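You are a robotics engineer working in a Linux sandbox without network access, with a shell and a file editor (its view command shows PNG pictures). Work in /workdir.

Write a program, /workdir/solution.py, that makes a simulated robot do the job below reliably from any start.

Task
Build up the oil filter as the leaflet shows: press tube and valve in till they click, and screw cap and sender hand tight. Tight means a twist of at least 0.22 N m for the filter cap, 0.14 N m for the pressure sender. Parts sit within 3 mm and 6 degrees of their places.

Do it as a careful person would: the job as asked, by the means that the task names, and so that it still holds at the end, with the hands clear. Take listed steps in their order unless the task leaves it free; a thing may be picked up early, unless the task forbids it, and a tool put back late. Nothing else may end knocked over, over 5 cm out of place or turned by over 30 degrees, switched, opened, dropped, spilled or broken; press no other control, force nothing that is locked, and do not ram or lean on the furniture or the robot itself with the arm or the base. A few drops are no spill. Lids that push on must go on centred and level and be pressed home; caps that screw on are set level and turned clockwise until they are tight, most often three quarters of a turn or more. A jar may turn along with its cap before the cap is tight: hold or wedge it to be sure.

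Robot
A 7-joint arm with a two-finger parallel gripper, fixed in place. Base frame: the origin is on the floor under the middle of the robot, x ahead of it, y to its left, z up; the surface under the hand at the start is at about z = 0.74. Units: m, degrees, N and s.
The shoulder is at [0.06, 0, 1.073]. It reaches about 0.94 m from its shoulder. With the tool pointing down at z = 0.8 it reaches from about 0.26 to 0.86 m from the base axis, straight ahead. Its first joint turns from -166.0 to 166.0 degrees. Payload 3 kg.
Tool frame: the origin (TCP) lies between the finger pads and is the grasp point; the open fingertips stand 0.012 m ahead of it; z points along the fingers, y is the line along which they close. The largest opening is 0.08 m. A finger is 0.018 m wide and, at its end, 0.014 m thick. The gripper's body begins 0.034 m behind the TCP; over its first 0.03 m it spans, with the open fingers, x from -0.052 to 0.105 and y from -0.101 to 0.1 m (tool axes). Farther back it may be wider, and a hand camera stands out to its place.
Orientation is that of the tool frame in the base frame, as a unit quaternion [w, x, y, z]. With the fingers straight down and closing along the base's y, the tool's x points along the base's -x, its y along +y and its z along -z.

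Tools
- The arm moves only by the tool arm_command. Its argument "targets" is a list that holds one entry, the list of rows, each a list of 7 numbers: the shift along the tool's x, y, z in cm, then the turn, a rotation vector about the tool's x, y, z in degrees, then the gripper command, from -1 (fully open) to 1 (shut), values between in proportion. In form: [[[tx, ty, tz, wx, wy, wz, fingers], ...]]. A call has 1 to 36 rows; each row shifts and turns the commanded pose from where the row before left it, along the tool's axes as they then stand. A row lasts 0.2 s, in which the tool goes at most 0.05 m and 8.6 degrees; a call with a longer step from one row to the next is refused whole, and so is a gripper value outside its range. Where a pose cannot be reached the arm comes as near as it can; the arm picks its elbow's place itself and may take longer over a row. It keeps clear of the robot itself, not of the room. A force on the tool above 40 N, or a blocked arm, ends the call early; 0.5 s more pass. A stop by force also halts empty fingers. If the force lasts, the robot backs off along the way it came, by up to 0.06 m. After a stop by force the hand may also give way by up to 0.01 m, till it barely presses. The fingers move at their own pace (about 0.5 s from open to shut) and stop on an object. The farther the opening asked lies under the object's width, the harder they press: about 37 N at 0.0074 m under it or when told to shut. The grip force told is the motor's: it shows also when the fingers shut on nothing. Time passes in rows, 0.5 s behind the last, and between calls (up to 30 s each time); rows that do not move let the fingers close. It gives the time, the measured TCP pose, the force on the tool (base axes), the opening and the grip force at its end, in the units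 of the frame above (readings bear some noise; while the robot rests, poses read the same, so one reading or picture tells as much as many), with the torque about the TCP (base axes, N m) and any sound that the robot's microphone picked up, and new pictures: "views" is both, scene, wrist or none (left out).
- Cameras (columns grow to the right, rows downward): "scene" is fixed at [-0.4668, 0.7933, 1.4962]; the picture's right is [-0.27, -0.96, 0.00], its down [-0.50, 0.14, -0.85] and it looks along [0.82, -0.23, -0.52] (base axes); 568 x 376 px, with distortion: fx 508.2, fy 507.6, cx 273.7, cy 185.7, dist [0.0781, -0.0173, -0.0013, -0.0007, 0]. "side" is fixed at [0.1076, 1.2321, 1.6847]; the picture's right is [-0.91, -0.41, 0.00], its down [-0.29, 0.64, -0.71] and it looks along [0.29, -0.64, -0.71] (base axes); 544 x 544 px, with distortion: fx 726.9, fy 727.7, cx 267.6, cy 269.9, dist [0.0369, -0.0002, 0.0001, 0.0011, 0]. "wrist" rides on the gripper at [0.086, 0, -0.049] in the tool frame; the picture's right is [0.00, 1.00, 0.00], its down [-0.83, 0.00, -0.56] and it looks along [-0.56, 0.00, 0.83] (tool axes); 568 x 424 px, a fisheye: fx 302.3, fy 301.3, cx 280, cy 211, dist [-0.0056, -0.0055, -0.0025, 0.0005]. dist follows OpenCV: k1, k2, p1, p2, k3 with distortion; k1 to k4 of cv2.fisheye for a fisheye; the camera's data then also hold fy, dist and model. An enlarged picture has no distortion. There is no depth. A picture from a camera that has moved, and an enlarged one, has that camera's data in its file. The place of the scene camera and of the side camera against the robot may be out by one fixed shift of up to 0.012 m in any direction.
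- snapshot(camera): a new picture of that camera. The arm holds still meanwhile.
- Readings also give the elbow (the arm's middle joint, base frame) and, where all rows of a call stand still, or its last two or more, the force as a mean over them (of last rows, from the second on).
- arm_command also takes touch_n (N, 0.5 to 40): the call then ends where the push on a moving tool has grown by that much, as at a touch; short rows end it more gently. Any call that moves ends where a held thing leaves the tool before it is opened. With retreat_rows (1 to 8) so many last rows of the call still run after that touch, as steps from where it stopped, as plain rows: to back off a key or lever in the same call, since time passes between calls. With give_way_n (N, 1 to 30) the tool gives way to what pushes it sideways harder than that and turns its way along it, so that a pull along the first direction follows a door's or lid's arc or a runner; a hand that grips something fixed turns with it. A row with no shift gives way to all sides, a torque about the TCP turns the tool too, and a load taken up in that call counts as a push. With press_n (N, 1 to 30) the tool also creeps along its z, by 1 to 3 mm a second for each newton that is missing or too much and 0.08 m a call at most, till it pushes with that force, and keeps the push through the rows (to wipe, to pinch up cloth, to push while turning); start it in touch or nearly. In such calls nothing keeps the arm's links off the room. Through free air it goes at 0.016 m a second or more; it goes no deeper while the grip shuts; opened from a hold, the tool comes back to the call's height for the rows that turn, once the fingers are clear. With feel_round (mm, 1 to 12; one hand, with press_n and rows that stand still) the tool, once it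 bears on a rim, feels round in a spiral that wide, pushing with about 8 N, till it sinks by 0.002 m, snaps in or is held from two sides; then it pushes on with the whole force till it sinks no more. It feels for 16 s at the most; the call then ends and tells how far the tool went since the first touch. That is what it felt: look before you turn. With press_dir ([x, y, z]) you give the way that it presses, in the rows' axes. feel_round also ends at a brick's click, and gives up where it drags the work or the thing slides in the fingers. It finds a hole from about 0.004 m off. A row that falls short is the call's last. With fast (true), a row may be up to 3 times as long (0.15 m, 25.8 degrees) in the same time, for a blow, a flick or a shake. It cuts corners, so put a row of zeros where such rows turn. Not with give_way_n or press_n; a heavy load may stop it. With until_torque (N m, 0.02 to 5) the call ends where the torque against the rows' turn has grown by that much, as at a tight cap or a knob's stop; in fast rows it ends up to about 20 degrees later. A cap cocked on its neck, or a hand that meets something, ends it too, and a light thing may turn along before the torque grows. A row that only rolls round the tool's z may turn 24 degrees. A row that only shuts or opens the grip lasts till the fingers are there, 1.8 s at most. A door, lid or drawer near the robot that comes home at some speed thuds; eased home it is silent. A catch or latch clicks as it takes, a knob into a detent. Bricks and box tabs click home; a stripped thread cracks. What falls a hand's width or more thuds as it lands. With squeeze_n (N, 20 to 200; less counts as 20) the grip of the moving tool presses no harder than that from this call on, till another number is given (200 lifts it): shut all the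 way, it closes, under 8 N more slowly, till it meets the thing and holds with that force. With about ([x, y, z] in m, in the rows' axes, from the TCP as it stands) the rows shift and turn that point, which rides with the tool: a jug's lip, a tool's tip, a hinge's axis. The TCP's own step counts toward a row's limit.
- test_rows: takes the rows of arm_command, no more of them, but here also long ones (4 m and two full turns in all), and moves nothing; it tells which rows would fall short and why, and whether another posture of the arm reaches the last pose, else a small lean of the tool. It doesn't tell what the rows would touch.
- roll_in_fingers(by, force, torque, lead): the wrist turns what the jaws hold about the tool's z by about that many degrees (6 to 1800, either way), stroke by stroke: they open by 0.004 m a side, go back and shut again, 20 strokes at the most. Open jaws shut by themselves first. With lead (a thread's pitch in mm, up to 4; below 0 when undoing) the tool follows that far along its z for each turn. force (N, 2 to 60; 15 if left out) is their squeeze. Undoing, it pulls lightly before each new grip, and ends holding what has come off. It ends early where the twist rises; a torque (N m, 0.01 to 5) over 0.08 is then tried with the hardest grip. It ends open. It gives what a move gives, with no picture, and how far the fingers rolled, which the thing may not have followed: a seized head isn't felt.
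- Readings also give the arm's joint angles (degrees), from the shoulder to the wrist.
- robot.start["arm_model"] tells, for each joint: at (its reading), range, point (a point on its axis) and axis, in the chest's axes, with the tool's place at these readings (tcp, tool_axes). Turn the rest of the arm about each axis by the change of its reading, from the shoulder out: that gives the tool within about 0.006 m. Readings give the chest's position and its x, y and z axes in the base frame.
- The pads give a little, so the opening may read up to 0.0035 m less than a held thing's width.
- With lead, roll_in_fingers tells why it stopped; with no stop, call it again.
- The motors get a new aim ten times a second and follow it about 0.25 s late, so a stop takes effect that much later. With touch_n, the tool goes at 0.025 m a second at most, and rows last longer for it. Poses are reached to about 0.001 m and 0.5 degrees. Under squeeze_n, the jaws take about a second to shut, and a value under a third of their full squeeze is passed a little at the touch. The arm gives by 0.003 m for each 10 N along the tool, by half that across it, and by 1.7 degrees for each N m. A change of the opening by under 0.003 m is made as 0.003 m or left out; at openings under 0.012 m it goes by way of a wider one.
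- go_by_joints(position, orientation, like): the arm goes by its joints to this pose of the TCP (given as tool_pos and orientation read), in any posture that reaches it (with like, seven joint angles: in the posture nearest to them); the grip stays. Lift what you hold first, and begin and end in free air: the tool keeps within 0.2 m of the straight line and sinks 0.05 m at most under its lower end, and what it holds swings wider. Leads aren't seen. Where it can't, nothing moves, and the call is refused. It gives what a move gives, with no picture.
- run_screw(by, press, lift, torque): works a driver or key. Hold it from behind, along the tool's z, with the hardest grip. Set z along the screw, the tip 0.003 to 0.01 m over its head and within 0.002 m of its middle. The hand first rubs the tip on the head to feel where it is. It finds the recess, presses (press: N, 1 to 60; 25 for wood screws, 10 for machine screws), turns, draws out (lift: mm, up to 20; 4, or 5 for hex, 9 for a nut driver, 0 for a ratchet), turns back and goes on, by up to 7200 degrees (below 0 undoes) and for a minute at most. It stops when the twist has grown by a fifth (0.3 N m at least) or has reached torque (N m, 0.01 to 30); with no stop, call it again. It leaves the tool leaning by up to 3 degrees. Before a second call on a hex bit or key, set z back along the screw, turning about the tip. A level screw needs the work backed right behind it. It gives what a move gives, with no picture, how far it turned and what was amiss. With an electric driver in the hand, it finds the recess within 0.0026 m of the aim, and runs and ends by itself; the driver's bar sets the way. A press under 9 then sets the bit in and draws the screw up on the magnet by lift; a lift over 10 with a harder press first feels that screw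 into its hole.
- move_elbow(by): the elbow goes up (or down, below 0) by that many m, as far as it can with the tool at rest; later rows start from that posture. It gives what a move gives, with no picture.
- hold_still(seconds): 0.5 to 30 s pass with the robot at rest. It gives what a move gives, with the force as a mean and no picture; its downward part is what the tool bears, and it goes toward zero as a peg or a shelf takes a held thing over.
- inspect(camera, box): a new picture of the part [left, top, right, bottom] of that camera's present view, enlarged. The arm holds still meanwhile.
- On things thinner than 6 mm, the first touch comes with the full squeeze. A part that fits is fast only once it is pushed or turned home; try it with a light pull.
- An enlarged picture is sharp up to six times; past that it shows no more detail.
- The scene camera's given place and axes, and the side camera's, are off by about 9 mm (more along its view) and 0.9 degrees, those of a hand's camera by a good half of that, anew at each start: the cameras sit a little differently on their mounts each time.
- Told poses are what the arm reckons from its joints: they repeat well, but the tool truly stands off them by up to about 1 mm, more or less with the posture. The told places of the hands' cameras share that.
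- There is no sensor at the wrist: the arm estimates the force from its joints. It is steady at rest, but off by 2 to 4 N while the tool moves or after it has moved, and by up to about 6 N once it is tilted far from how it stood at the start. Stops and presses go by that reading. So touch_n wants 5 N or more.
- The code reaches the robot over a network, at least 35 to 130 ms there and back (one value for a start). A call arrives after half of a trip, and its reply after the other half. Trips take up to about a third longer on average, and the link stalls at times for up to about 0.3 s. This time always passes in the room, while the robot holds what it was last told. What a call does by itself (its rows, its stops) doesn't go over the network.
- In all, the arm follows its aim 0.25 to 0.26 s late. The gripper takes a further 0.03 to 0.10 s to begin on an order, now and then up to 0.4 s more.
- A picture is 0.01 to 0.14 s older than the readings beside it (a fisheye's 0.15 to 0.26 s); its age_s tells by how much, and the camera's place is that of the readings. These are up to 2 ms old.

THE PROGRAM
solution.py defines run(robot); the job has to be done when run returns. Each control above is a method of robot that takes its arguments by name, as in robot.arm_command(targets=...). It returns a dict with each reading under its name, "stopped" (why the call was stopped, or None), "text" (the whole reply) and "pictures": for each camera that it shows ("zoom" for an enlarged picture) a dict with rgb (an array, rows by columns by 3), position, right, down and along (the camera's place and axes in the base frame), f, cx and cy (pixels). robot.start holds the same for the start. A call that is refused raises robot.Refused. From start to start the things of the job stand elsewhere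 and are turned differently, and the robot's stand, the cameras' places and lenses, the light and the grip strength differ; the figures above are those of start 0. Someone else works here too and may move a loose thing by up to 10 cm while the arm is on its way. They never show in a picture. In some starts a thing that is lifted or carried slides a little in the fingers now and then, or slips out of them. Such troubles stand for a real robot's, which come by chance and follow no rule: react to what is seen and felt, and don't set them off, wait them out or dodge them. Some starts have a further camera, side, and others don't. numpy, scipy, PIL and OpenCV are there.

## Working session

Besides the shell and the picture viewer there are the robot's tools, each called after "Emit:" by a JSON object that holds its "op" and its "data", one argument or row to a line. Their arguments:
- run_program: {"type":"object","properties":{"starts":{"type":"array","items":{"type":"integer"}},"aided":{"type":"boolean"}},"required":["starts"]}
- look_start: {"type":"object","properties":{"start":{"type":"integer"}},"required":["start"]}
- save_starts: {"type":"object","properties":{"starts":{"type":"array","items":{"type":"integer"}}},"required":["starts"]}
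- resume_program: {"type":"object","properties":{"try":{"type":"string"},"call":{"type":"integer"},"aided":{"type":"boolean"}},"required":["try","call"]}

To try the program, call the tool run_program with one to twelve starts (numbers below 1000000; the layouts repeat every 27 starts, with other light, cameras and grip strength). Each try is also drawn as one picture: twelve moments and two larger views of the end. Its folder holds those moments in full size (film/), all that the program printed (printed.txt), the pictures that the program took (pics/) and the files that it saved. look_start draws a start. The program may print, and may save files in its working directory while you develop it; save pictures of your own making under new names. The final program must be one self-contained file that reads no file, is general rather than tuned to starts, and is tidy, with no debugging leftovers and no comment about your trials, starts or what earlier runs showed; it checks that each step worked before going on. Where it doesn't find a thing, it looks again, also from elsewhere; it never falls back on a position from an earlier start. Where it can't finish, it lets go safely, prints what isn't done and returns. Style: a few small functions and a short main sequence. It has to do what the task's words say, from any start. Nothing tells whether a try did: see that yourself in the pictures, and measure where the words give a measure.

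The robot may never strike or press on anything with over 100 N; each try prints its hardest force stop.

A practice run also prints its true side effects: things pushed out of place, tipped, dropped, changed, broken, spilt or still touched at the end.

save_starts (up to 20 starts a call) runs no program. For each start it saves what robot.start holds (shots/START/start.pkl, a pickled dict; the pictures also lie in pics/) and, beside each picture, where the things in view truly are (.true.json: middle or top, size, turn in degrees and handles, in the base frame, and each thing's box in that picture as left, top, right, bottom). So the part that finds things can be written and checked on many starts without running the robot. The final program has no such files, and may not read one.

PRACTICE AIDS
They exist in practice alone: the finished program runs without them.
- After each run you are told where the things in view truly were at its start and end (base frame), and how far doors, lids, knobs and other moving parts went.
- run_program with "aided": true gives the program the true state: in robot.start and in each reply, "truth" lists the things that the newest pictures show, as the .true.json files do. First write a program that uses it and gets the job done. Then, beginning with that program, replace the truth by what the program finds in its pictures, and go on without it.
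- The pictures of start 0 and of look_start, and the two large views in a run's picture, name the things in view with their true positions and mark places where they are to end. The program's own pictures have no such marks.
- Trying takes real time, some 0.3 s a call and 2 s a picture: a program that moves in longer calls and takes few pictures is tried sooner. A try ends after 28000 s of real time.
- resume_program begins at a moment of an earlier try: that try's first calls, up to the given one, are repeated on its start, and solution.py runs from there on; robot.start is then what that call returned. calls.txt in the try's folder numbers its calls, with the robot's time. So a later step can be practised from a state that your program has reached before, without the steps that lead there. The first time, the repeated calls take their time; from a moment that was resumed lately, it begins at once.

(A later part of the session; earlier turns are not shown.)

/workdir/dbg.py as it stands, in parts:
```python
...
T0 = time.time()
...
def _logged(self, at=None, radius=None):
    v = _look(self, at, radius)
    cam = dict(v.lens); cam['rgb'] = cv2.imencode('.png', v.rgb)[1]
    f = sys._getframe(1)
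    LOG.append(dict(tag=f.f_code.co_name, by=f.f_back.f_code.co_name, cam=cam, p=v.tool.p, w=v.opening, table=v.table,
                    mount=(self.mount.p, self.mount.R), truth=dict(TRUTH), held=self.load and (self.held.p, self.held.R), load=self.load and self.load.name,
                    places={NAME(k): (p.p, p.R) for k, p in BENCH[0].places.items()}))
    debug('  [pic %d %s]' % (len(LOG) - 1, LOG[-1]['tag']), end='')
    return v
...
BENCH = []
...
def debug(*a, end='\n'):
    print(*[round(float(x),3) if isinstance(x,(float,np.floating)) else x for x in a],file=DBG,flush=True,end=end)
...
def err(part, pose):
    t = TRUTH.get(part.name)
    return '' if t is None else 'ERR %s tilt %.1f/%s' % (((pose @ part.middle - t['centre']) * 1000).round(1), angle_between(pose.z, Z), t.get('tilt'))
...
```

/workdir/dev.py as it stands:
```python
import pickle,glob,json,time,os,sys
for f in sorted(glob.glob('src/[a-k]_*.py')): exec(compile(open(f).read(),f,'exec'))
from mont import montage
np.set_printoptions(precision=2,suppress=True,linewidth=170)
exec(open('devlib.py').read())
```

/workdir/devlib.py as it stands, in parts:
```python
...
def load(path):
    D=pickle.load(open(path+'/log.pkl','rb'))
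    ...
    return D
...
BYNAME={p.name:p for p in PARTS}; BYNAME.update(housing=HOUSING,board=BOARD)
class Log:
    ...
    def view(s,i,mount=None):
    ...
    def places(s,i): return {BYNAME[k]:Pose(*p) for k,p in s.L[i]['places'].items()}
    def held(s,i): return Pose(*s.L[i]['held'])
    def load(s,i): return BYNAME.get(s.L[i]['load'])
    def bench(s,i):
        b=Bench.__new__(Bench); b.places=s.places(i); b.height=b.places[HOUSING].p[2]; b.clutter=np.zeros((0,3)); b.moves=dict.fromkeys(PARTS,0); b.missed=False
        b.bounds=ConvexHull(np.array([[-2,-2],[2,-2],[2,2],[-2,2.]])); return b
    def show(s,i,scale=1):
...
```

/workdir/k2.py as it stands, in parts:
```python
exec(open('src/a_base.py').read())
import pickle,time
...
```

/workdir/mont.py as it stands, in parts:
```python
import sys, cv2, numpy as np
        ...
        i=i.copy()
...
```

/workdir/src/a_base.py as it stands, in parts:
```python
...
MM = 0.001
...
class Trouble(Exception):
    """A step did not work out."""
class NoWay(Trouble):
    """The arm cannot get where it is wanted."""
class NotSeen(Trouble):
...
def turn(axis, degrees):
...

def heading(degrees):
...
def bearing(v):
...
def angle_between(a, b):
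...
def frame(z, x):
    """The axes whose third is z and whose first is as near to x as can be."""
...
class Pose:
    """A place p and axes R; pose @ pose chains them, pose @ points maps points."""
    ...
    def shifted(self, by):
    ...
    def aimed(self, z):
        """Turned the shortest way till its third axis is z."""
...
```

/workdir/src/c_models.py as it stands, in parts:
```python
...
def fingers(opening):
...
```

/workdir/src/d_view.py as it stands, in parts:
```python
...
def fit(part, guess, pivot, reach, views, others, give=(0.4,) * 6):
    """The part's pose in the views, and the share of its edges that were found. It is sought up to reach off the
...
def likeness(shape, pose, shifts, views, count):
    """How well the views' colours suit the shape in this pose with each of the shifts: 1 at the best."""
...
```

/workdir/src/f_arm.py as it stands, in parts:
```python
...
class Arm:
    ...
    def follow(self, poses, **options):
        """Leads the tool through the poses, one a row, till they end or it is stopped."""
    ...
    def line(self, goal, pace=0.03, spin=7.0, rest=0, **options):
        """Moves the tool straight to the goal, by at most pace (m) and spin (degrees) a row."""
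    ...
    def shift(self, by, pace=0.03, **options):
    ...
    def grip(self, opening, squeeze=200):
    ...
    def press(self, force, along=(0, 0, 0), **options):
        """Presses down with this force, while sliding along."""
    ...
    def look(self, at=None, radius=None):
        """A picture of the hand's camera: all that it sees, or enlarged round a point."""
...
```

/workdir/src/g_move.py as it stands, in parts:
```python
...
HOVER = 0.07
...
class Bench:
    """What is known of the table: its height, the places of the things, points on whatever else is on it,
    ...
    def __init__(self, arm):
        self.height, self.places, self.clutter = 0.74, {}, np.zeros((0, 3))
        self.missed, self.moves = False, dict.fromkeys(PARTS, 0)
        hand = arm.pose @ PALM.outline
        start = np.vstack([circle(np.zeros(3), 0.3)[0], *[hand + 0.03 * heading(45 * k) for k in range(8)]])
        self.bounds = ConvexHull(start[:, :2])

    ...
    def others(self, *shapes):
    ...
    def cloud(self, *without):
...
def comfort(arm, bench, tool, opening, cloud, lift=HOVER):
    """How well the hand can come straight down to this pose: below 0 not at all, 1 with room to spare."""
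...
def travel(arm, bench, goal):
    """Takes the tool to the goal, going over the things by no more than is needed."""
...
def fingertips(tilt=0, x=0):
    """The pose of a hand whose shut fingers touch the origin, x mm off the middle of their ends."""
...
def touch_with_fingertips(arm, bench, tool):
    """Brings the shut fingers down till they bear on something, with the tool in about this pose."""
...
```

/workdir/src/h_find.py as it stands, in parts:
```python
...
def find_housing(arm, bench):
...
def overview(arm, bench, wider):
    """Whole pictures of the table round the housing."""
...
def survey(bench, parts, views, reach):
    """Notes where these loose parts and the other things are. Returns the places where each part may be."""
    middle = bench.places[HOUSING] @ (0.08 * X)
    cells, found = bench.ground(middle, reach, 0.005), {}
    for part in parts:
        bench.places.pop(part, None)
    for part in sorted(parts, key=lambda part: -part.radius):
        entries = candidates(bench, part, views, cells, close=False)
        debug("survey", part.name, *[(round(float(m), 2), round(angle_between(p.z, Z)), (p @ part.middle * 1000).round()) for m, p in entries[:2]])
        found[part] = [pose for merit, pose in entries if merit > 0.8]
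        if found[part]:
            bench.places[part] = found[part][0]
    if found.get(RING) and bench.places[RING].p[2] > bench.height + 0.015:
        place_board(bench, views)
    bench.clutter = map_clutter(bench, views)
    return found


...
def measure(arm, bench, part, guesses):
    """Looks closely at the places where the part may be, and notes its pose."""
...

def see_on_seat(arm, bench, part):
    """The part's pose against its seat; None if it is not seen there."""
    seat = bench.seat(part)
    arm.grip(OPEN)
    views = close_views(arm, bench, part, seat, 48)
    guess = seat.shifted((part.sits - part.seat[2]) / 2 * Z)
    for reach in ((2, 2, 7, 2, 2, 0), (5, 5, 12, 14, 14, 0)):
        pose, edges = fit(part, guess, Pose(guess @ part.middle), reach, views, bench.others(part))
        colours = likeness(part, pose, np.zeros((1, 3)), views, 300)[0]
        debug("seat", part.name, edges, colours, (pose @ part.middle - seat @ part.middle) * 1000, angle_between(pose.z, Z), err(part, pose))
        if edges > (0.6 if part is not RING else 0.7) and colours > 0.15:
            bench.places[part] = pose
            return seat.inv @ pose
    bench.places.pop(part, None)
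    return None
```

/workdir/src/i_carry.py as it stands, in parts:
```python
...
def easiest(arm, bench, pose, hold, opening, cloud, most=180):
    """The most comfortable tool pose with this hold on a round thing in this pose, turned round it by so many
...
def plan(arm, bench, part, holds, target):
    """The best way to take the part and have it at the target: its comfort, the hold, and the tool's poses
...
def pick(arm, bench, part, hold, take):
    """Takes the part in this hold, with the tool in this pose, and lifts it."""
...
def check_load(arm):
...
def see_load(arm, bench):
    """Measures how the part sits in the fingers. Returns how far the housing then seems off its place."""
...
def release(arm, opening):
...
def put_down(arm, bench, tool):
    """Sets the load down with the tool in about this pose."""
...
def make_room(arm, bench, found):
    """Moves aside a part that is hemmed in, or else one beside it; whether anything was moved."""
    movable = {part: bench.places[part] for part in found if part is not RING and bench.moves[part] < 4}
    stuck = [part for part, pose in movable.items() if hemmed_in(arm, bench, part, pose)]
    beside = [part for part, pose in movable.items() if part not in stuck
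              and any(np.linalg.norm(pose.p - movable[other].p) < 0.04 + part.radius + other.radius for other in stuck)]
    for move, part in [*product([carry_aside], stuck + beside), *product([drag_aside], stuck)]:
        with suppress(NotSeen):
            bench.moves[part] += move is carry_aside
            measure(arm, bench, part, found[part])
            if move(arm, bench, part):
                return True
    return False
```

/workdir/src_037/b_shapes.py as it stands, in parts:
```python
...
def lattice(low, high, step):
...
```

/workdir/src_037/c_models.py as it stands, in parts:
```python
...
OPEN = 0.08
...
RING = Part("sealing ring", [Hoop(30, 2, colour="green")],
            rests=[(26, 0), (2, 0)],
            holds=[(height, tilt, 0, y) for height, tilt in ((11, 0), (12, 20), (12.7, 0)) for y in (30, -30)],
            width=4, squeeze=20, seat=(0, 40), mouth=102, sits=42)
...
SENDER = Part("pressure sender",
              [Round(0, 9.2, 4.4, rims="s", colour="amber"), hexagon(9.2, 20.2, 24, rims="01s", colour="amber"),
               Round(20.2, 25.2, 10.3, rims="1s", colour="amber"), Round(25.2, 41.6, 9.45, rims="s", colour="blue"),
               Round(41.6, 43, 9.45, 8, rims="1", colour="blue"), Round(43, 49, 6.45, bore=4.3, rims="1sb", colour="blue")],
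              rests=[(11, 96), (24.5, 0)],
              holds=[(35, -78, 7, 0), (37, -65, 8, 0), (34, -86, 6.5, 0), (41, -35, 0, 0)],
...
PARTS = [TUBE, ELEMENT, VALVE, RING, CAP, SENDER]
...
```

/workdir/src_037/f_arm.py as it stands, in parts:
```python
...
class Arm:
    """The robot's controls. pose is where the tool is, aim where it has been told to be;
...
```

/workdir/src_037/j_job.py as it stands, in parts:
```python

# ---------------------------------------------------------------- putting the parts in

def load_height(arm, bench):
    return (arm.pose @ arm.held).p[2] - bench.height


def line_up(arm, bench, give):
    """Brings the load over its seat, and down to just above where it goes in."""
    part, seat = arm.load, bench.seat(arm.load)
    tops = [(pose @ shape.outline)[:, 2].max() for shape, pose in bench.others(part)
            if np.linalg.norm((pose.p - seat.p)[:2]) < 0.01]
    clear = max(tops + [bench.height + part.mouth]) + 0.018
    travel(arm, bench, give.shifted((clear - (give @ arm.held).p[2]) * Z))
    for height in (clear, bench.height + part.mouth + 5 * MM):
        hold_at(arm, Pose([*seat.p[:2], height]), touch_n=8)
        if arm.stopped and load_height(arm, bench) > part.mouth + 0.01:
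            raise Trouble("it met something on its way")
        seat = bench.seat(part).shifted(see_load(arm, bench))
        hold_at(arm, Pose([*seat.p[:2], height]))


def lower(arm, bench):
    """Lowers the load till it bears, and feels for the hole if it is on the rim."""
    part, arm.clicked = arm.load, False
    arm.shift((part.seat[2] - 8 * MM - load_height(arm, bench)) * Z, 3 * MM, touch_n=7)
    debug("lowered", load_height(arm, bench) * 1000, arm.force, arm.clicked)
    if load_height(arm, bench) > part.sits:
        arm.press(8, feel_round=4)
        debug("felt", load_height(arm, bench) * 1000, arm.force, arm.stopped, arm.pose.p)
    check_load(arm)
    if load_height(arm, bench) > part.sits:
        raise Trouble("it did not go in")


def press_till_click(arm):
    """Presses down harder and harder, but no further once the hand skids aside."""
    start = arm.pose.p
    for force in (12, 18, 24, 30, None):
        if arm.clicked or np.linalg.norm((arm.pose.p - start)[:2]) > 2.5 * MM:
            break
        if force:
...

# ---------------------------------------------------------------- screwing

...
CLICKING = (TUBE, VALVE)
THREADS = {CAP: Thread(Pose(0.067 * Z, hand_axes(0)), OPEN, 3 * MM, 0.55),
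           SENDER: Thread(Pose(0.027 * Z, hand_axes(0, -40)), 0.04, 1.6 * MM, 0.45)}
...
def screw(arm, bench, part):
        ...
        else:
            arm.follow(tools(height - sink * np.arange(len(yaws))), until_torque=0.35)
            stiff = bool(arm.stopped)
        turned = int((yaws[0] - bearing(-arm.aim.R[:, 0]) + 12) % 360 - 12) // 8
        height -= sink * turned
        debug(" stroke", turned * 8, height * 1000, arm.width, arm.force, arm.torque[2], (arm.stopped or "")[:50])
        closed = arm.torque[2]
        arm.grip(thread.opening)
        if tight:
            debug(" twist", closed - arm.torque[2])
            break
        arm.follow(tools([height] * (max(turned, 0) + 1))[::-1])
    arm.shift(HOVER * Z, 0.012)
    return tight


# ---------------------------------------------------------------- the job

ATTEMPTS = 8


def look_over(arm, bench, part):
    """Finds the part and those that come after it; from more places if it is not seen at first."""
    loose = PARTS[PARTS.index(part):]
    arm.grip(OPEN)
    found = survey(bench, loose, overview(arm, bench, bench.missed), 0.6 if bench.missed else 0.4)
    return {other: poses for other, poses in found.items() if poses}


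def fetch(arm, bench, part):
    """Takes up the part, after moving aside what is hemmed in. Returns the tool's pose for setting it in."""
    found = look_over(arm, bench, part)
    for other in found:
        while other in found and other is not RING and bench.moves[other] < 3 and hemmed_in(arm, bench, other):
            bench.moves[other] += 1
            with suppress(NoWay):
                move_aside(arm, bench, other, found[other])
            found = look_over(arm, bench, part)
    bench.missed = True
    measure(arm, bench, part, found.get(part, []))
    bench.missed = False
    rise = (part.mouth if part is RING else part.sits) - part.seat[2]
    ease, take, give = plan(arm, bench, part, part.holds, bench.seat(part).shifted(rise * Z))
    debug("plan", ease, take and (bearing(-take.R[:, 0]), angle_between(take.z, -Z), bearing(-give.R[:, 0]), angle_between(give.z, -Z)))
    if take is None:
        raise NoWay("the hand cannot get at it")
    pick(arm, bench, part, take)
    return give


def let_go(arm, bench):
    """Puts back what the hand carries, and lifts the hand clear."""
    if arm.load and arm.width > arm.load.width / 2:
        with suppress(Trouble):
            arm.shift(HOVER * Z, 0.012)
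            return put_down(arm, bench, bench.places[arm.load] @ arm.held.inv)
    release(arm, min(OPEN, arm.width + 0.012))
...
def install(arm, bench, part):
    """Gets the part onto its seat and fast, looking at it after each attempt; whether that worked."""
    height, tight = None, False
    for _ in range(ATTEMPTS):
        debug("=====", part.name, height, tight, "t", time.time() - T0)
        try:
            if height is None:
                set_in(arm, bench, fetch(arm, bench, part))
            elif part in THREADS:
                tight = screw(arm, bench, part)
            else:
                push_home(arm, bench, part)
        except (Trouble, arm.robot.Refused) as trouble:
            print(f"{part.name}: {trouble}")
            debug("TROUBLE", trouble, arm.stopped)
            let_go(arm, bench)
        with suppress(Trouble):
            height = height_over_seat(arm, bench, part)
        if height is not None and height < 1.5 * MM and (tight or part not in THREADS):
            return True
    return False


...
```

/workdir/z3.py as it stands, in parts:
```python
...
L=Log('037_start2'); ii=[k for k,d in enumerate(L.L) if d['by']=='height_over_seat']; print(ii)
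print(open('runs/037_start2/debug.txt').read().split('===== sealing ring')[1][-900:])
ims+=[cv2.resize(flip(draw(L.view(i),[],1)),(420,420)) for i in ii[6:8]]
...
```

```bash
cd /workdir && python - <<'E'
def sub(p,a,b,n=1):
    s=open(p).read(); assert s.count(a)>=1,(p,a); assert n==0 or s.count(a)==n,(p,a,s.count(a)); open(p,'w').write(s.replace(a,b))
sub('src/i_carry.py','if part is not RING and bench.moves[part] < 4}','if part is not RING}')
sub('src/i_carry.py','''            bench.moves[part] += move is carry_aside
''','')
sub('src/g_move.py','''        self.height, self.places, self.clutter = 0.74, {}, np.zeros((0, 3))
        self.missed, self.moves = False, dict.fromkeys(PARTS, 0)
''','''        self.height, self.places, self.clutter = 0.74, {}, np.zeros((0, 3))
''')
s=open('src/j_job.py').read()
screw=s[s.index('# ---------------------------------------------------------------- screwing'):s.index('# ---------------------------------------------------------------- the job')]
new='''

# ---------------------------------------------------------------- putting the parts in

def let_in(bench, part):
    """Where the part is let go."""
    return Pose(bench.seat(part).p * [1, 1, 0] + (bench.height + (part.mouth if part is RING else part.sits)) * Z)


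def load_height(arm, bench):
    return (arm.pose @ arm.held).p[2] - bench.height


def tool_for(arm, goal):
    """The nearest pose of the tool that has the load upright at the goal."""
    return Pose(goal, (arm.aim @ arm.held).aimed(Z).R) @ arm.held.inv


def line_up(arm, bench, give):
    """Brings the load over its seat, and down to just above where it goes in."""
    part, seat = arm.load, bench.seat(arm.load)
    tops = [(pose @ shape.outline)[:, 2].max() for shape, pose in bench.others(part)
            if np.linalg.norm((pose.p - seat.p)[:2]) < 0.01]
    clear = max(tops + [bench.height + part.mouth]) + 0.022
    travel(arm, bench, give.shifted((clear - (give @ arm.held).p[2]) * Z))
    off = see_load(arm, bench)
    for height in (clear, bench.height + part.mouth + 5 * MM):
        if comfort(arm, bench, tool_for(arm, let_in(bench, part).p), arm.width, bench.cloud(part), 0.04) < -0.2:
            raise Trouble("it has slid too far in the fingers")
        arm.line(tool_for(arm, [*(seat.p + off)[:2], height]), 0.01, 3, touch_n=8)
        if arm.stopped and load_height(arm, bench) > part.mouth + 0.01:
            raise Trouble("it met something on its way")
    off = see_load(arm, bench)
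    arm.line(tool_for(arm, [*(seat.p + off)[:2], height]), 0.01, 3)


def lower(arm, bench):
    """Lowers the load till it bears, and feels for the hole if it may be on the rim."""
    part, arm.clicked = arm.load, False
    arm.shift((part.seat[2] - 8 * MM - load_height(arm, bench)) * Z, 3 * MM, touch_n=7)
    debug("lowered", load_height(arm, bench) * 1000, arm.force, arm.clicked)
    if load_height(arm, bench) > part.sits:
        arm.press(8, feel_round=4)
        debug("felt", load_height(arm, bench) * 1000, arm.force, arm.stopped, arm.pose.p)
    check_load(arm)
    if load_height(arm, bench) > part.sits + 3 * MM * ("sank" in str(arm.stopped)):
        raise Trouble("it did not go in")


def press_till_click(arm):
    """Presses down harder and harder, but no further once the hand skids aside."""
    start = arm.pose.p
    for force in (12, 18, 24, 30, None):
        if arm.clicked or np.linalg.norm((arm.pose.p - start)[:2]) > 2.5 * MM:
            break
        if force:
            arm.press(force)
        else:
            arm.shift(-0.02 * Z, 3 * MM)
        debug(" press", force, arm.force, arm.pose.p * 1000, arm.clicked)


def drop_ring(arm, bench):
    """Lets the ring go just over the element, where the fingers end, and sees that it falls."""
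    arm.shift((RING.mouth - load_height(arm, bench)) * Z, 3 * MM)
    pose = arm.pose @ arm.held
    release(arm, 8 * MM)
    for _ in range(8):
        clings = likeness(RING, pose, lattice([-0.003] * 3, [0.004] * 3, 0.003).reshape(-1, 3), [arm.look(pose.p, 0.07)], 300).max()
        debug("clings", clings)
        if clings < 0.3:
            return
        arm.follow([arm.aim.shifted(0.006 * Z), arm.aim] * 4)


def set_in(arm, bench, part):
    """Takes the part to its seat, presses it home if it is one that clicks, and lets go; whether it is fast."""
    ease, hold, take, give = plan(arm, bench, part, part.holds, let_in(bench, part))
    debug("plan", ease, take and (round(bearing(-take.R[:, 0])), round(angle_between(take.z, -Z)), round(bearing(-give.R[:, 0])), round(angle_between(give.z, -Z))))
    if not ease:
        raise NoWay("the hand cannot get at it")
    pick(arm, bench, part, hold, take)
    line_up(arm, bench, give)
    if part is RING:
        drop_ring(arm, bench)
    else:
        lower(arm, bench)
        if part in CLICKING:
            press_till_click(arm)
        release(arm, hold.opening + 0.012)
        debug("released", arm.force, (arm.pose.p - arm.aim.p) * 1000)
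    bench.places[part] = bench.seat(part)
    arm.shift(HOVER * Z, 0.012)
    return arm.clicked if part in CLICKING else part not in THREADS


def touch_down(arm, bench, part, spot, ways, most=180):
    """Sets the shut fingers on a spot of the part, in the easiest of these ways."""
    ease, tool = max((easiest(arm, bench, spot, way, 0, bench.cloud(part), most) for way in ways), key=first)
    debug("touch", ease)
    if not ease:
        raise NoWay("the hand cannot get at it")
    touch_with_fingertips(arm, bench, tool)


def push_home(arm, bench, part):
    """Presses a part onto its seat with the tips of the shut fingers."""
    top = bench.places[part] @ (2 * part.middle)
    arm.clicked = False
    touch_down(arm, bench, part, Pose(top, frame(Z, top)), [fingertips()])
    press_till_click(arm) if part in CLICKING else arm.press(10)
    arm.shift(HOVER * Z, 0.012)
    return True


def wipe_down(arm, bench, ring):
    """Wipes the ring's high side off the housing's neck, and down beside it."""
    inward = heading(bearing(bench.places[ring].z))
    way = Pose(-25 * MM * X) @ fingertips(12, -9)
    touch_down(arm, bench, ring, Pose(bench.seat(ring).p + 0.019 * Z, frame(Z, inward)), [way, way @ Pose(R=turn(Z, 180))], 20)
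    debug("wipe", arm.pose.p * 1000, arm.force)
    arm.press(5, 4.5 * MM * heading(bearing(arm.pose.p - bench.seat(ring).p)))
    debug("wipe", arm.pose.p * 1000, arm.force)
    arm.press(6)
    debug("wipe", arm.pose.p * 1000, arm.force)
    arm.shift(HOVER * Z, 0.012)
    return True


'''+screw+'''# ---------------------------------------------------------------- the job

ATTEMPTS = 10


def find(arm, bench, part):
    """Finds the part, after moving aside what is hemmed in. If it is not seen, it is sought from more places."""
    loose, wider = PARTS[PARTS.index(part):], False
    for moves_left in range(7, -1, -1):
        arm.grip(OPEN)
        found = survey(bench, loose, overview(arm, bench, wider), 0.6 if wider else 0.4)
        if moves_left and make_room(arm, bench, found):
            continue
        try:
            return measure(arm, bench, part, found.get(part, []))
        except NotSeen:
            if wider:
                break
            wider = True
    raise NotSeen("the " + part.name)


def let_go(arm, bench):
    """Puts back what the hand carries, and lifts the hand clear."""
    if arm.load and arm.width > arm.hold.width / 2:
        with suppress(Trouble):
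            arm.shift(HOVER * Z, 0.012)
            return put_down(arm, bench, bench.places[arm.load] @ arm.held.inv)
    release(arm, arm.width + 0.012)
    arm.shift(HOVER * Z, 0.012)


def within(part, off, aside, tilt):
    """Whether a part that is this far off its seat stands over it, give or take so many mm and degrees."""
    return np.linalg.norm((off @ part.middle)[:2]) < aside * MM and angle_between(off.z, Z) < tilt


def next_step(part, off):
    """What is to be done with a part that is seen this far off its seat."""
    if off is not None and part is RING:
        return wipe_down
    if off is None or not within(part, off, 3.5, 9):
        return set_in
    return screw if part in THREADS else push_home


def install(arm, bench, part):
    """Gets the part onto its seat and fast, looking at it after each attempt; whether that worked."""
    off = None
    for _ in range(ATTEMPTS):
        debug("=====", part.name, next_step(part, off).__name__, "t", time.time() - T0)
        try:
            if off is None:
                find(arm, bench, part)
            fast = next_step(part, off)(arm, bench, part)
        except Trouble as trouble:
            print(f"{part.name}: {trouble}")
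            debug("TROUBLE", trouble, arm.stopped)
            let_go(arm, bench)
            fast = False
        with suppress(Trouble):
            off = see_on_seat(arm, bench, part)
            if fast and off is not None and off.p[2] < 2 * MM and within(part, off, 2.5, 4):
                return True
    return False


def main(robot):
    arm = Arm(robot)
    bench, left = Bench(arm), list(PARTS)
    try:
        find_housing(arm, bench)
        while left and install(arm, bench, left[0]):
            left.pop(0)
    except Trouble as trouble:
        print(trouble)
    print("not done: " + ", ".join(part.name for part in left) if left else "the filter is built up")
'''
open('src/j_job.py','w').write(new)
sub('src/h_find.py','''        found[part] = [pose for merit, pose in entries if merit > 0.8]
        if found[part]:
            bench.places[part] = found[part][0]
    if found.get(RING) and''','''        poses = [pose for merit, pose in entries if merit > 0.8]
        if poses:
            found[part], bench.places[part] = poses, poses[0]
    if RING in found and''')
sub('src/j_job.py','''        if tight:
            debug(" twist", closed - arm.torque[2])
            break
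''','''        if tight:
            debug(" twist", closed - arm.torque[2])
        tight = tight and closed - arm.torque[2] > 0.6 * thread.twist
        if tight:
            break
''')
sub('devlib.py',"; b.moves=dict.fromkeys(PARTS,0); b.missed=False","")
sub('devlib.py',"b.clutter=np.zeros((0,3))","b.clutter=s.L[i].get('clutter',np.zeros((0,3)))")
sub('devlib.py',"b.bounds=ConvexHull(np.array([[-2,-2],[2,-2],[2,2],[-2,2.]])); return b","b.bounds=ConvexHull(s.L[i].get('bounds',np.array([[-2,-2],[2,-2],[2,2],[-2,2.]]))); return b")
sub('dbg.py',"load=self.load and self.load.name,","load=self.load and self.load.name,\n                    clutter=BENCH[0].clutter, bounds=BENCH[0].bounds.points[BENCH[0].bounds.vertices], q=self.q,")
E
cat > z6.py <<'E'
# offline: see_load refits and seat checks on the logs of 037
exec(open('dev.py').read())
import z5
class LA:   # arm stand-in
    pass
for s in [int(a) for a in sys.argv[1:]]:
    L=Log(f'037_start{s}')
    for i,d in enumerate(L.L):
        if d['tag']=='see_load':
            v=L.view(i); arm=LA(); arm.load=L.load(i); arm.held=L.held(i); arm.pose=v.tool; arm.width=v.opening; arm.hold=arm.load.holds[0]; arm.look=lambda *a:v
            T=d['truth'].get(arm.load.name); err=lambda part,pose:'' if T is None else 'ERR %s tilt %.1f/%s'%(((pose@part.middle-T['centre'])*1e3).round(1),angle_between(pose.z,Z),T.get('tilt'))
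            t=time.time(); print(s,i,arm.load.name[-6:],end=' '); debug=lambda *a:print(*[np.round(x,2) if isinstance(x,float) else x for x in (a[1],a[2],a[4],a[6],a[-1])],'%.1fs'%(time.time()-t))
            try: see_load(arm,L.bench(i))
            except Trouble as e: print(e)
E
python z6.py 7 1 9 2>&1 | cut -c1-200
```

```text
7 25 e tube 0.92 [0.92] [-0.43  0.43  0.37] 0.82 ERR [-1.2  1.   1.6] tilt 1.0/0 0.3s
7 26 e tube 0.95 [0.95] [-0.21 -0.02  0.08] 0.04 ERR [0.1 0.2 1. ] tilt 0.1/1 0.2s
7 43 lement 0.93 [0.93] [-0.88 -0.16  1.48] 0.08 ERR [-1.   0.7  1.5] tilt 0.2/0 0.3s
7 44 lement 0.92 [0.92] [-0.08  0.03  0.01] 0.08 ERR [-0.8  0.7  0.5] tilt 0.2/0 0.2s
7 53  valve 0.88 [0.88] [-1.56 -0.3   1.61] 2.61 ERR [0.2 1.9 0.2] tilt 2.5/0 0.2s
7 54  valve 0.99 [0.99] [ 0.06 -0.04 -0.13] 0.59 ERR [-0.2  1.   0.7] tilt 0.6/2 0.2s
7 71 g ring 0.82 [0.82] [-0.87  0.56  0.63] 1.97 ERR [0.2 0.7 0.6] tilt 2.1/1 0.3s
7 72 g ring 0.84 [0.84] [ 0.06 -0.01 -0.15] 0.24 ERR [-0.4  0.4  0.8] tilt 0.3/2 0.3s
7 82 er cap 0.86 [0.86] [ 0.88 -0.43  0.63] 0.42 ERR [-1.4  1.5  0.1] tilt 0.4/0 0.6s
7 83 er cap 0.88 [0.88] [0.03 0.02 0.07] 0.09 ERR [-1.2  1.6  0.4] tilt 0.1/1 0.6s
7 94 sender 0.88 [0.69 0.6  0.68 0.56 0.88] [ -1.19  -0.21 -20.51] 38.77 ERR [-0.6 -0.6 -0.3] tilt 38.7/37 1.8s
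7 95 sender 0.87 [0.63 0.67 0.63 0.53 0.87] [ -0.63  -0.15 -20.64] 38.4 ERR [-0.6 -0.8 -0.4] tilt 38.3/38 1.8s
1 19 e tube 0.9 [0.9] [-0.77 -0.29  1.07] 0.49 ERR [-0.2 -0.2  1.1] tilt 0.6/0 0.2s
1 20 e tube 0.94 [0.94] [ 0.13  0.02 -0.  ] 0.13 ERR [ 0.5 -0.5  0.9] tilt 0.2/1 0.2s
1 29 lement 0.92 [0.92] [ 0.08 -0.81  0.74] 0.13 ERR [-0.3 -0.7  0.6] tilt 0.2/0 0.2s
1 30 lement 0.93 [0.93] [ 0.3   0.05 -0.06] 0.24 ERR [-0.4 -0.8  0.5] tilt 0.2/0 0.2s
1 59  valve 0.99 [0.99] [0.14 0.03 0.56] 2.6 ERR [ 0.2 -0.9  1.5] tilt 2.6/2 0.2s
1 60  valve 0.95 [0.95] [-0.16 -0.05  0.15] 0.34 ERR [ 0.9 -0.6  0.4] tilt 0.5/1 0.2s
1 69 g ring 0.94 [0.94] [0.33 0.13 0.8 ] 0.47 ERR [ 0.8 -0.6  0.4] tilt 0.5/1 0.2s
1 70 g ring 0.87 [0.87] [0.05 0.   0.32] 0.59 ERR [ 1.1 -0.9  0.9] tilt 0.8/1 0.2s
1 80 er cap 0.85 [0.85] [-0.87 -0.19  1.36] 0.53 ERR [ 0.6 -0.6  0.3] tilt 0.7/0 0.5s
1 81 er cap 0.83 [0.83] [ 0.1  -0.17  0.24] 0.23 ERR [ 0.4 -0.9  0.3] tilt 0.2/0 0.6s
1 92 sender 0.92 [0.92] [ 0.75 -0.66 -0.12] 0.38 ERR [-0.6 -1.3  1.5] tilt 0.4/0 0.5s
1 93 sender 0.9 [0.9] [-0.5   0.07  0.22] 0.15 ERR [-0.8 -1.3  1.3] tilt 0.2/0 0.5s
9 13 e tube 0.93 [0.93] [-1.33 -0.16  1.41] 0.15 ERR [0.4 0.1 0.9] tilt 0.3/0 0.3s
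9 14 e tube 0.9 [0.9] [ 0.11  0.05 -0.26] 0.54 ERR [ 0.  -0.1  0.9] tilt 0.2/0 0.2s
9 48 lement 0.98 [0.98] [-0.73 -0.    0.49] 0.18 ERR [-0.4 -0.7  1.2] tilt 0.1/0 0.3s
9 49 lement 0.95 [0.95] [-0.1   0.12 -0.01] 0.18 ERR [-0.6 -0.3  1.2] tilt 0.1/0 0.2s
9 58  valve 0.91 [0.91] [-0.21  0.72  0.29] 0.07 ERR [-0.5 -0.5  2.1] tilt 0.1/2 0.2s
9 59  valve 0.94 [0.94] [-0.9   0.07  0.41] 0.75 ERR [ 0.5 -0.1  0.9] tilt 0.8/2 0.2s
9 68 g ring 0.73 [0.73 0.43 0.5  0.16 0.35] [-0.05 -0.79  1.34] 0.41 ERR [-0.1  0.5  1.2] tilt 0.5/0 0.6s
9 69 g ring 0.75 [0.75 0.49 0.49 0.33 0.32] [ 0.07 -0.01  0.12] 1.26 ERR [0.1 0.3 0.5] tilt 1.5/0 0.6s
9 79 er cap 0.87 [0.87] [-7.33 -0.57  2.09] 2.4 ERR [0.3 0.8 1.5] tilt 2.5/3 0.5s
9 80 er cap 0.9 [0.9] [-0.13 -0.04 -0.05] 0.09 ERR [-0.1  0.9  1.1] tilt 0.1/1 0.8s
9 91 sender 0.94 [0.94] [-1.81  0.16  3.28] 0.7 ERR [ 0.4 -1.9  1.3] tilt 0.6/1 0.9s
9 92 sender 0.88 [0.71 0.63 0.88 0.42 0.4 ] [-7.47  0.39 -1.85] 8.6 ERR [-0.2 -1.4  1.2] tilt 8.7/8 2.0s
9 101 sender 0.94 [0.94] [ 0.05 -0.79  2.02] 1.1 ERR [ 0.4 -1.2  1.4] tilt 0.9/0 0.5s
9 102 sender 0.94 [0.94] [-0.44  0.01  0.31] 0.08 ERR [-0.1 -1.6  1.6] tilt 0.1/1 0.5s
```

```bash
cd /workdir && python - <<'E'
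s=open('src/j_job.py').read()
a=s.index('    off = see_load(arm, bench)\n    for height in'); b=s.index('def lower(')
s=s[:a]+'''    for height in (clear, low, low):
        x, y, _ = seat.p + see_load(arm, bench)
        if comfort(arm, bench, tool_for(arm, let_in(bench, part).p), arm.width, bench.cloud(part), 0.04) < -0.2:
            raise Trouble("it has slid too far in the fingers")
        arm.line(tool_for(arm, (x, y, height)), 0.01, 3, touch_n=8)
        if arm.stopped and load_height(arm, bench) > part.mouth + 0.01:
            raise Trouble("it met something on its way")


'''+s[b:]
s=s.replace('''    clear = max(tops + [bench.height + part.mouth]) + 0.022
''','''    low = bench.height + part.mouth + 5 * MM
    clear = max(tops + [low]) + 0.02
''')
open('src/j_job.py','w').write(s)
E
cat > z7.py <<'E'
# offline: seat checks on the logs of 037, with the next part as a negative
exec(open('dev.py').read())
class LA:
    def grip(s,o): pass
for s in [int(a) for a in sys.argv[1:]]:
    L=Log(f'037_start{s}'); ii=[i for i,d in enumerate(L.L) if d['by']=='height_over_seat'][::2]
    names=re.findall(r'\]seat (\w+ \w+)',open(L.path+'/debug.txt').read()) if (re:=__import__('re')) else 0
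    for i,n in list(zip(ii,names))[:9]:
        V=[L.view(i),L.view(i+1)]; close_views=lambda *a:V
        k=PARTS.index(BYNAME[n])
        for part in PARTS[k:k+2]:
            if part is SENDER and k<5: continue
            T=L.L[i+1]['truth'].get(part.name); err=lambda part,pose:'' if T is None else 'E%s/%s'%(((pose@part.middle-T['centre'])*1e3).round(0),T.get('tilt'))
            out=[]; debug=lambda *a:out.append('%.2f %.2f %s %.0f %s'%(a[2],a[3],a[4].round(0),a[5],a[6] if part is PARTS[k] else ''))
            t=time.time(); r=see_on_seat(LA(),L.bench(i),part)
            print(s,i,'+' if part is PARTS[k] else ' -',part.name[-6:],r is not None,' | '.join(out),'%.0fs'%(time.time()-t))
E
python z7.py 2 7 2>&1 | cut -c1-200
```

```text
2 15 + e tube True 0.83 0.56 [-0.  0.  0.] 1 E[-1.  1.  2.]/0 1s
2 15  - lement False 0.24 -0.04 [ 1. -1.  0.] 4  | 0.24 -0.04 [ 1. -1.  0.] 4  1s
2 25 + lement True 0.79 0.56 [ 0.  1. -1.] 1 E[-0.  1.  0.]/0 1s
2 25  -  valve False 0.39 0.14 [ 1.  1. -4.] 4  | 0.45 -0.16 [  1.  -2. -13.] 9  1s
2 33 +  valve False 0.42 0.14 [-1.  1. -1.] 6 E[90.  9. 92.]/0 | 0.72 -0.08 [ -2.   0. -13.] 9 E[89.  7. 80.]/0 1s
2 33  - g ring False 0.39 0.00 [3. 3. 4.] 6  | 0.40 -0.00 [ 5. -1.  3.] 7  1s
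2 43 +  valve True 0.85 0.80 [ 1. -0.  0.] 4 E[-0.  0.  2.]/0 1s
2 43  - g ring False 0.33 0.00 [-0.  3.  8.] 6  | 0.34 0.00 [-0.  6.  3.] 8  1s
2 54 + g ring True 0.84 0.64 [0. 1. 7.] 6 E[-0.  1.  2.]/11 1s
2 54  - er cap False 0.35 0.06 [-1.  3.  6.] 2  | 0.36 0.07 [0. 1. 4.] 7  2s
2 56 + g ring True 0.82 0.63 [1. 1. 7.] 7 E[1. 1. 2.]/11 1s
2 56  - er cap False 0.35 0.07 [1. 2. 6.] 0  | 0.35 0.07 [-0.  2.  5.] 3  2s
2 58 + g ring True 0.80 0.64 [-0.  1.  7.] 7 E[-1.  2.  2.]/11 1s
2 58  - er cap False 0.31 0.06 [-1.  3.  6.] 3  | 0.31 0.06 [-1.  3.  6.] 3  2s
2 60 + g ring True 0.80 0.63 [-0.  1.  7.] 7 E[-1.  2.  2.]/11 1s
2 60  - er cap False 0.33 0.08 [-1.  2.  6.] 2  | 0.35 0.07 [ 0. -1.  2.] 5  2s
2 62 + g ring True 0.79 0.60 [0. 2. 7.] 6 E[-1.  2.  2.]/11 1s
2 62  - er cap False 0.31 0.07 [-0.  2.  6.] 3  | 0.35 0.07 [-2. -1.  6.] 6  2s
7 27 + e tube True 0.91 0.51 [-0.  1.  0.] 0 E[-1.  1.  2.]/0 1s
7 27  - lement False 0.23 -0.00 [ 1. -2.  2.] 4  | 0.17 -0.00 [ 2. -1.  3.] 2  1s
7 35 + lement False 0.17 0.00 [ 1. -1.  3.] 2 E[142.  15.  41.]/0 | 0.17 0.00 [ 1. -1.  3.] 2 E[142.  15.  41.]/0 1s
7 35  -  valve False 0.22 0.12 [-2. -2.  1.] 4  | 0.47 0.14 [-4. -4. -9.] 11  0s
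7 45 + lement True 0.88 0.60 [ 1.  0. -0.] 0 E[-1.  1.  2.]/0 1s
7 45  -  valve False 0.37 0.14 [ 0.  0. -3.] 6  | 0.45 -0.21 [ -2.  -1. -12.] 9  1s
7 55 +  valve True 0.89 0.82 [ 0.  0. -0.] 4 E[-0.  1.  1.]/0 1s
7 55  - g ring False 0.23 -0.00 [2. 0. 2.] 6  | 0.38 0.00 [-3.  5.  4.] 9  1s
7 63 + g ring False 0.42 0.00 [3. 1. 5.] 6 E[-176.  174.   23.]/0 | 0.33 0.00 [5. 1. 3.] 6 E[-174.  175.   20.]/0 1s
7 63  - er cap False 0.20 0.08 [2. 3. 5.] 4  | 0.17 0.07 [6. 2. 0.] 8  2s
7 74 + g ring True 0.91 0.60 [ 1.  0. -1.] 1 E[-0.  1.  1.]/0 1s
7 74  - er cap False 0.30 0.05 [-1. -2.  1.] 0  | 0.35 0.04 [ 1. -2. -3.] 5  2s
7 84 + er cap True 0.91 0.49 [1. 0. 7.] 0 E[1. 1. 1.]/0 1s
7 86 + er cap True 0.85 0.53 [-0.  1. -1.] 1 E[-1.  1.  1.]/0 1s
7 96 + sender False 0.18 -0.02 [3. 2. 5.] 2 E[-42. -43.  43.]/82 | 0.25 -0.04 [-7.  2. -3.] 16 E[-52. -43.  34.]/82 2s
```

```bash
cd /workdir && python - <<'E'
s=open('src/h_find.py').read()
a=s.index('    for reach in ((2, 2, 7, 2, 2, 0)')
s=s[:a]+'''    pose, edges = max((fit(part, guess, Pose(guess @ part.middle), reach, views, bench.others(part))
                       for reach in ((2, 2, 7, 0, 0, 0), (5, 5, 12, 14, 14, 0))), key=itemgetter(1))
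    colours = likeness(part, pose, np.zeros((1, 3)), views, 300)[0]
    debug("seat", part.name, edges, colours, (pose @ part.middle - seat @ part.middle) * 1000, angle_between(pose.z, Z), err(part, pose), bearing(pose.z))
    if edges < 0.58 or colours < 0.28:
        bench.places.pop(part, None)
        return None
    bench.places[part], off = pose, seat.inv @ pose
    return Stand(np.linalg.norm((off @ [0 * Z, 2 * part.middle])[:, :2], axis=1).max(),
                 (off @ part.outline)[:, 2].max() - 2 * part.middle[2])
'''
s=s.replace('''def see_on_seat(arm, bench, part):
    """The part's pose against its seat; None if it is not seen there."""''','''Stand = namedtuple("Stand", "aside high")


def see_on_seat(arm, bench, part):
    """How far aside and how much too high the part stands on its seat; None if it is not seen there."""''')
open('src/h_find.py','w').write(s)
s=open('src/a_base.py').read(); open('src/a_base.py','w').write('from collections import namedtuple\n'+s)
s=open('src/j_job.py').read()
a=s.index('def within('); b=s.index('def main(')
s=s[:a]+'''def next_step(part, stand):
    """What is to be done with a part that stands like this on its seat."""
    if stand and part is RING:
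        return wipe_down
    if not stand or stand.aside > 5 * MM:
        return set_in
    return screw if part in THREADS else push_home


def install(arm, bench, part):
    """Gets the part onto its seat and fast, looking at it after each attempt; whether that worked."""
    stand = None
    for _ in range(ATTEMPTS):
        debug("=====", part.name, next_step(part, stand).__name__, stand and np.array(stand) * 1000, "t", time.time() - T0)
        try:
            if not stand:
                find(arm, bench, part)
            fast = next_step(part, stand)(arm, bench, part)
        except Trouble as trouble:
            print(f"{part.name}: {trouble}")
            debug("TROUBLE", trouble, arm.stopped)
            let_go(arm, bench)
            fast = False
        with suppress(Trouble):
            stand = see_on_seat(arm, bench, part)
            if fast and stand and max(stand) < 3 * MM:
                debug("done", np.array(stand) * 1000)
                return True
    return False


'''+s[b:]
open('src/j_job.py','w').write(s)
E
sed -i "s/r is not None,/r and np.array(r)*1e3,/; s/'%.2f %.2f %s %.0f %s'%(a\[2\],a\[3\],a\[4\].round(0),a\[5\],/'%.2f %.2f %s %.0f b%.0f %s'%(a[2],a[3],a[4].round(0),a[5],a[7],/" z7.py; (python z7.py 2 0 3 > /tmp/a1 2>&1 &  python z7.py 4 9 10 11 >/tmp/a2 2>&1; wait); cat /tmp/a1 /tmp/a2 | grep -v " - .*None 0.[0-4]" | cut -c1-200
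```

```text
2 15 + e tube [0.71 0.33] 0.83 0.56 [-0.  0.  0.] 1 b-32 E[-1.  1.  2.]/0 2s
2 25 + lement [ 2.   -1.01] 0.79 0.56 [ 0.  1. -1.] 1 b-58 E[-0.  1.  0.]/0 1s
2 33 +  valve None 0.72 -0.08 [ -2.   0. -13.] 9 b63 E[89.  7. 80.]/0 1s
2 43 +  valve [0.39 0.58] 0.88 0.79 [ 0. -0.  1.] 0 b21 E[-0.  0.  2.]/0 1s
2 54 + g ring [ 0.78 13.12] 0.87 0.65 [0. 0. 7.] 12 b87 E[-0.  1.  1.]/11 1s
2 56 + g ring [ 1.03 12.06] 0.85 0.63 [1. 0. 6.] 11 b92 E[0. 1. 1.]/11 1s
2 58 + g ring [ 0.94 13.6 ] 0.85 0.65 [-0.  1.  7.] 12 b90 E[-1.  1.  2.]/11 1s
2 60 + g ring [ 0.8  11.96] 0.95 0.66 [0. 0. 6.] 10 b83 E[-1.  1.  1.]/11 1s
2 62 + g ring [ 1.19 13.38] 0.87 0.64 [0. 1. 7.] 12 b86 E[-1.  1.  2.]/11 1s
0 15 + e tube [ 0.17 -0.09] 0.92 0.53 [-0. -0. -0.] 0 b-69 E[-0.  0.  2.]/0 1s
0 25 + lement [ 0.22 -0.2 ] 0.96 0.59 [ 0. -0. -0.] 0 b-103 E[-0. -1.  2.]/0 2s
0 35 +  valve [0.96 0.82] 0.92 0.83 [ 0. -0.  0.] 4 b-96 E[-0.  0.  2.]/0 1s
0 46 + g ring [ 0.34 -0.35] 0.96 0.60 [-0. -0. -1.] 0 b-166 E[-1. -1.  1.]/0 1s
0 56 + er cap [0.75 7.51] 0.82 0.60 [ 1. -0.  7.] 0 b-54 E[0. 0. 1.]/0 4s
0 58 + er cap [ 0.6 -1.4] 0.85 0.59 [ 0.  0. -1.] 0 b-81 E[0. 1. 1.]/0 4s
0 68 + sender [0.12 5.61] 0.94 0.75 [-0. -0.  6.] 0 b-64 E[-1. -0.  1.]/0 3s
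0 70 + sender [ 0.58 -0.19] 0.95 0.74 [-0. -1. -0.] 0 b-55 E[-1. -1.  1.]/0 3s
3 21 + e tube [ 0.53 -0.31] 0.90 0.54 [ 0.  0. -0.] 0 b-102 E[0. 0. 2.]/0 1s
3 31 + lement [ 0.97 -0.2 ] 0.85 0.58 [ 0.  1. -0.] 0 b134 E[0. 0. 2.]/0 1s
3 53 +  valve [1.43 1.39] 0.86 0.78 [-0.  1.  1.] 5 b-98 E[-0.  1.  2.]/0 1s
3 64 + g ring [0.72 0.06] 0.96 0.61 [ 0.  1. -0.] 0 b-103 E[ 0. -0.  2.]/0 1s
3 74 + er cap [0.42 8.5 ] 0.84 0.64 [ 0. -0.  8.] 0 b104 E[ 0. -0.  2.]/0 3s
3 76 + er cap [1.12 0.36] 0.92 0.64 [-0. -1.  0.] 0 b-92 E[-0. -0.  3.]/0 4s
3 86 + sender [0.2 5.8] 0.77 0.69 [ 0. -0.  6.] 0 b151 E[ 1. -0.  1.]/0 3s
3 88 + sender [0.55 0.24] 0.93 0.72 [-1. -0.  0.] 0 b-127 E[ 0. -0.  2.]/0 3s
4 21 + e tube [ 0.52 -0.46] 0.80 0.55 [ 0.  0. -1.] 0 b-150 E[ 0. -0.  2.]/0 2s
4 37 + lement [ 1.13 -0.59] 0.95 0.64 [ 1.  0. -1.] 0 b-176 E[0. 0. 1.]/0 1s
4 47 +  valve [1.29 0.27] 0.90 0.82 [ 0.  0. -1.] 4 b177 E[1. 0. 1.]/0 1s
4 64 + g ring [ 0.56 -0.36] 0.93 0.63 [-1. -0. -1.] 1 b128 E[ 1. -0.  1.]/0 1s
4 72 + er cap None 0.27 0.04 [-6.  0. -2.] 1 b-18 E[ -61. -204.   58.]/90 4s
4 82 + er cap [0.45 7.79] 0.84 0.52 [-0. -0.  8.] 0 b178 E[ 0. -0.  1.]/0 3s
4 84 + er cap [ 0.7  -0.65] 0.85 0.54 [-1.  0. -1.] 0 b-174 E[-0.  0.  2.]/0 3s
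4 92 + sender None 0.25 -0.00 [ 2.  5. -9.] 14 b46 E[ 118. -297.   31.]/96 3s
4 102 + sender [0.34 5.36] 0.97 0.63 [ 0. -0.  5.] 0 b-98 E[ 0. -0.  1.]/0 3s
9 15 + e tube [0.49 0.02] 0.81 0.51 [ 0. -0.  0.] 0 b-121 E[ 0. -1.  2.]/0 1s
9 29 + lement None 0.26 -0.01 [ 1. -2.  0.] 1 b141 E[  60. -126.   38.]/0 1s
9 40 + lement None 0.26 -0.02 [ 3. -2.  1.] 1 b13 E[  62. -125.   39.]/0 2s
9 50 + lement [ 0.7  -0.71] 0.79 0.62 [ 0.  0. -1.] 1 b-41 E[ 0. -0.  1.]/0 1s
9 60 +  valve [0.41 0.68] 0.87 0.83 [-0. -0.  0.] 1 b-111 E[-0. -1.  2.]/0 1s
9 71 + g ring [0.28 0.43] 0.94 0.59 [-0. -0. -0.] 1 b145 E[-0.  0.  2.]/0 1s
9 81 + er cap [0.3  8.13] 0.82 0.58 [-0.  0.  8.] 0 b125 E[-0. -1.  2.]/0 4s
9 83 + er cap [ 0.24 -0.77] 0.83 0.59 [-0. -0. -1.] 0 b-113 E[-0. -1.  2.]/0 3s
9 93 + sender None 0.23 -0.00 [-5.  1. -1.] 14 b147 E[ 248. -107.   40.]/96 3s
10 13 + e tube None 0.21 -0.04 [-4. -7. -7.] 16 b-105 E[-178.  123.   15.]/0 1s
10 21 + e tube None 0.25 -0.05 [-7. -7. -8.] 20 b-126 E[-181.  123.   14.]/0 1s
10 31 + e tube [ 0.73 -0.44] 0.80 0.52 [-0. -1. -0.] 0 b-131 E[ 0. -0.  2.]/0 1s
10 41 + lement [ 1.39 -0.95] 0.74 0.64 [ 0.  1. -1.] 1 b-55 E[-1.  0.  1.]/0 1s
10 51 +  valve [ 0.65 -1.05] 0.75 0.75 [ 0.  1. -1.] 0 b88 E[0. 1. 1.]/0 1s
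10 69 + g ring [ 0.86 -0.42] 0.97 0.61 [ 0.  1. -1.] 1 b-168 E[0. 0. 1.]/0 1s
10 83 + er cap None 0.22 0.07 [-1. -0.  3.] 2 b30 E[216.  41.  62.]/90 4s
10 99 + er cap [0.52 8.29] 0.90 0.62 [-0.  0.  8.] 0 b-106 E[0. 1. 2.]/0 5s
10 101 + er cap [ 0.53 -0.79] 0.85 0.56 [-0.  0. -1.] 0 b-57 E[0. 1. 2.]/0 4s
11 21 + e tube [ 0.77 -1.01] 0.92 0.49 [ 1.  0. -1.] 0 b-36 E[-0. -0.  1.]/0 1s
11 31 + lement [ 1.17 -1.04] 0.94 0.62 [ 0.  1. -1.] 0 b-116 E[-0. -1.  1.]/0 2s
11 41 +  valve [ 1.42 -0.1 ] 0.91 0.82 [ 1.  0. -1.] 4 b-167 E[ 0. -1.  1.]/0 2s
11 52 + g ring [ 0.85 -0.61] 0.95 0.60 [ 0.  1. -1.] 0 b-169 E[-1. -1.  1.]/0 2s
11 62 + er cap [1.08 7.12] 0.88 0.57 [1. 0. 7.] 0 b65 E[ 0. -0.  0.]/0 5s
11 64 + er cap [ 1.36 -2.29] 0.85 0.59 [ 1.  1. -2.] 0 b-51 E[-0.  1. -0.]/0 3s
11 74 + sender [0.29 4.9 ] 0.81 0.78 [0. 0. 5.] 0 b95 E[ 0. -1.  0.]/0 2s
11 76 + sender [ 0.28 -0.65] 0.82 0.78 [ 0.  0. -1.] 0 b174 E[ 0. -1.  1.]/0 2s
```

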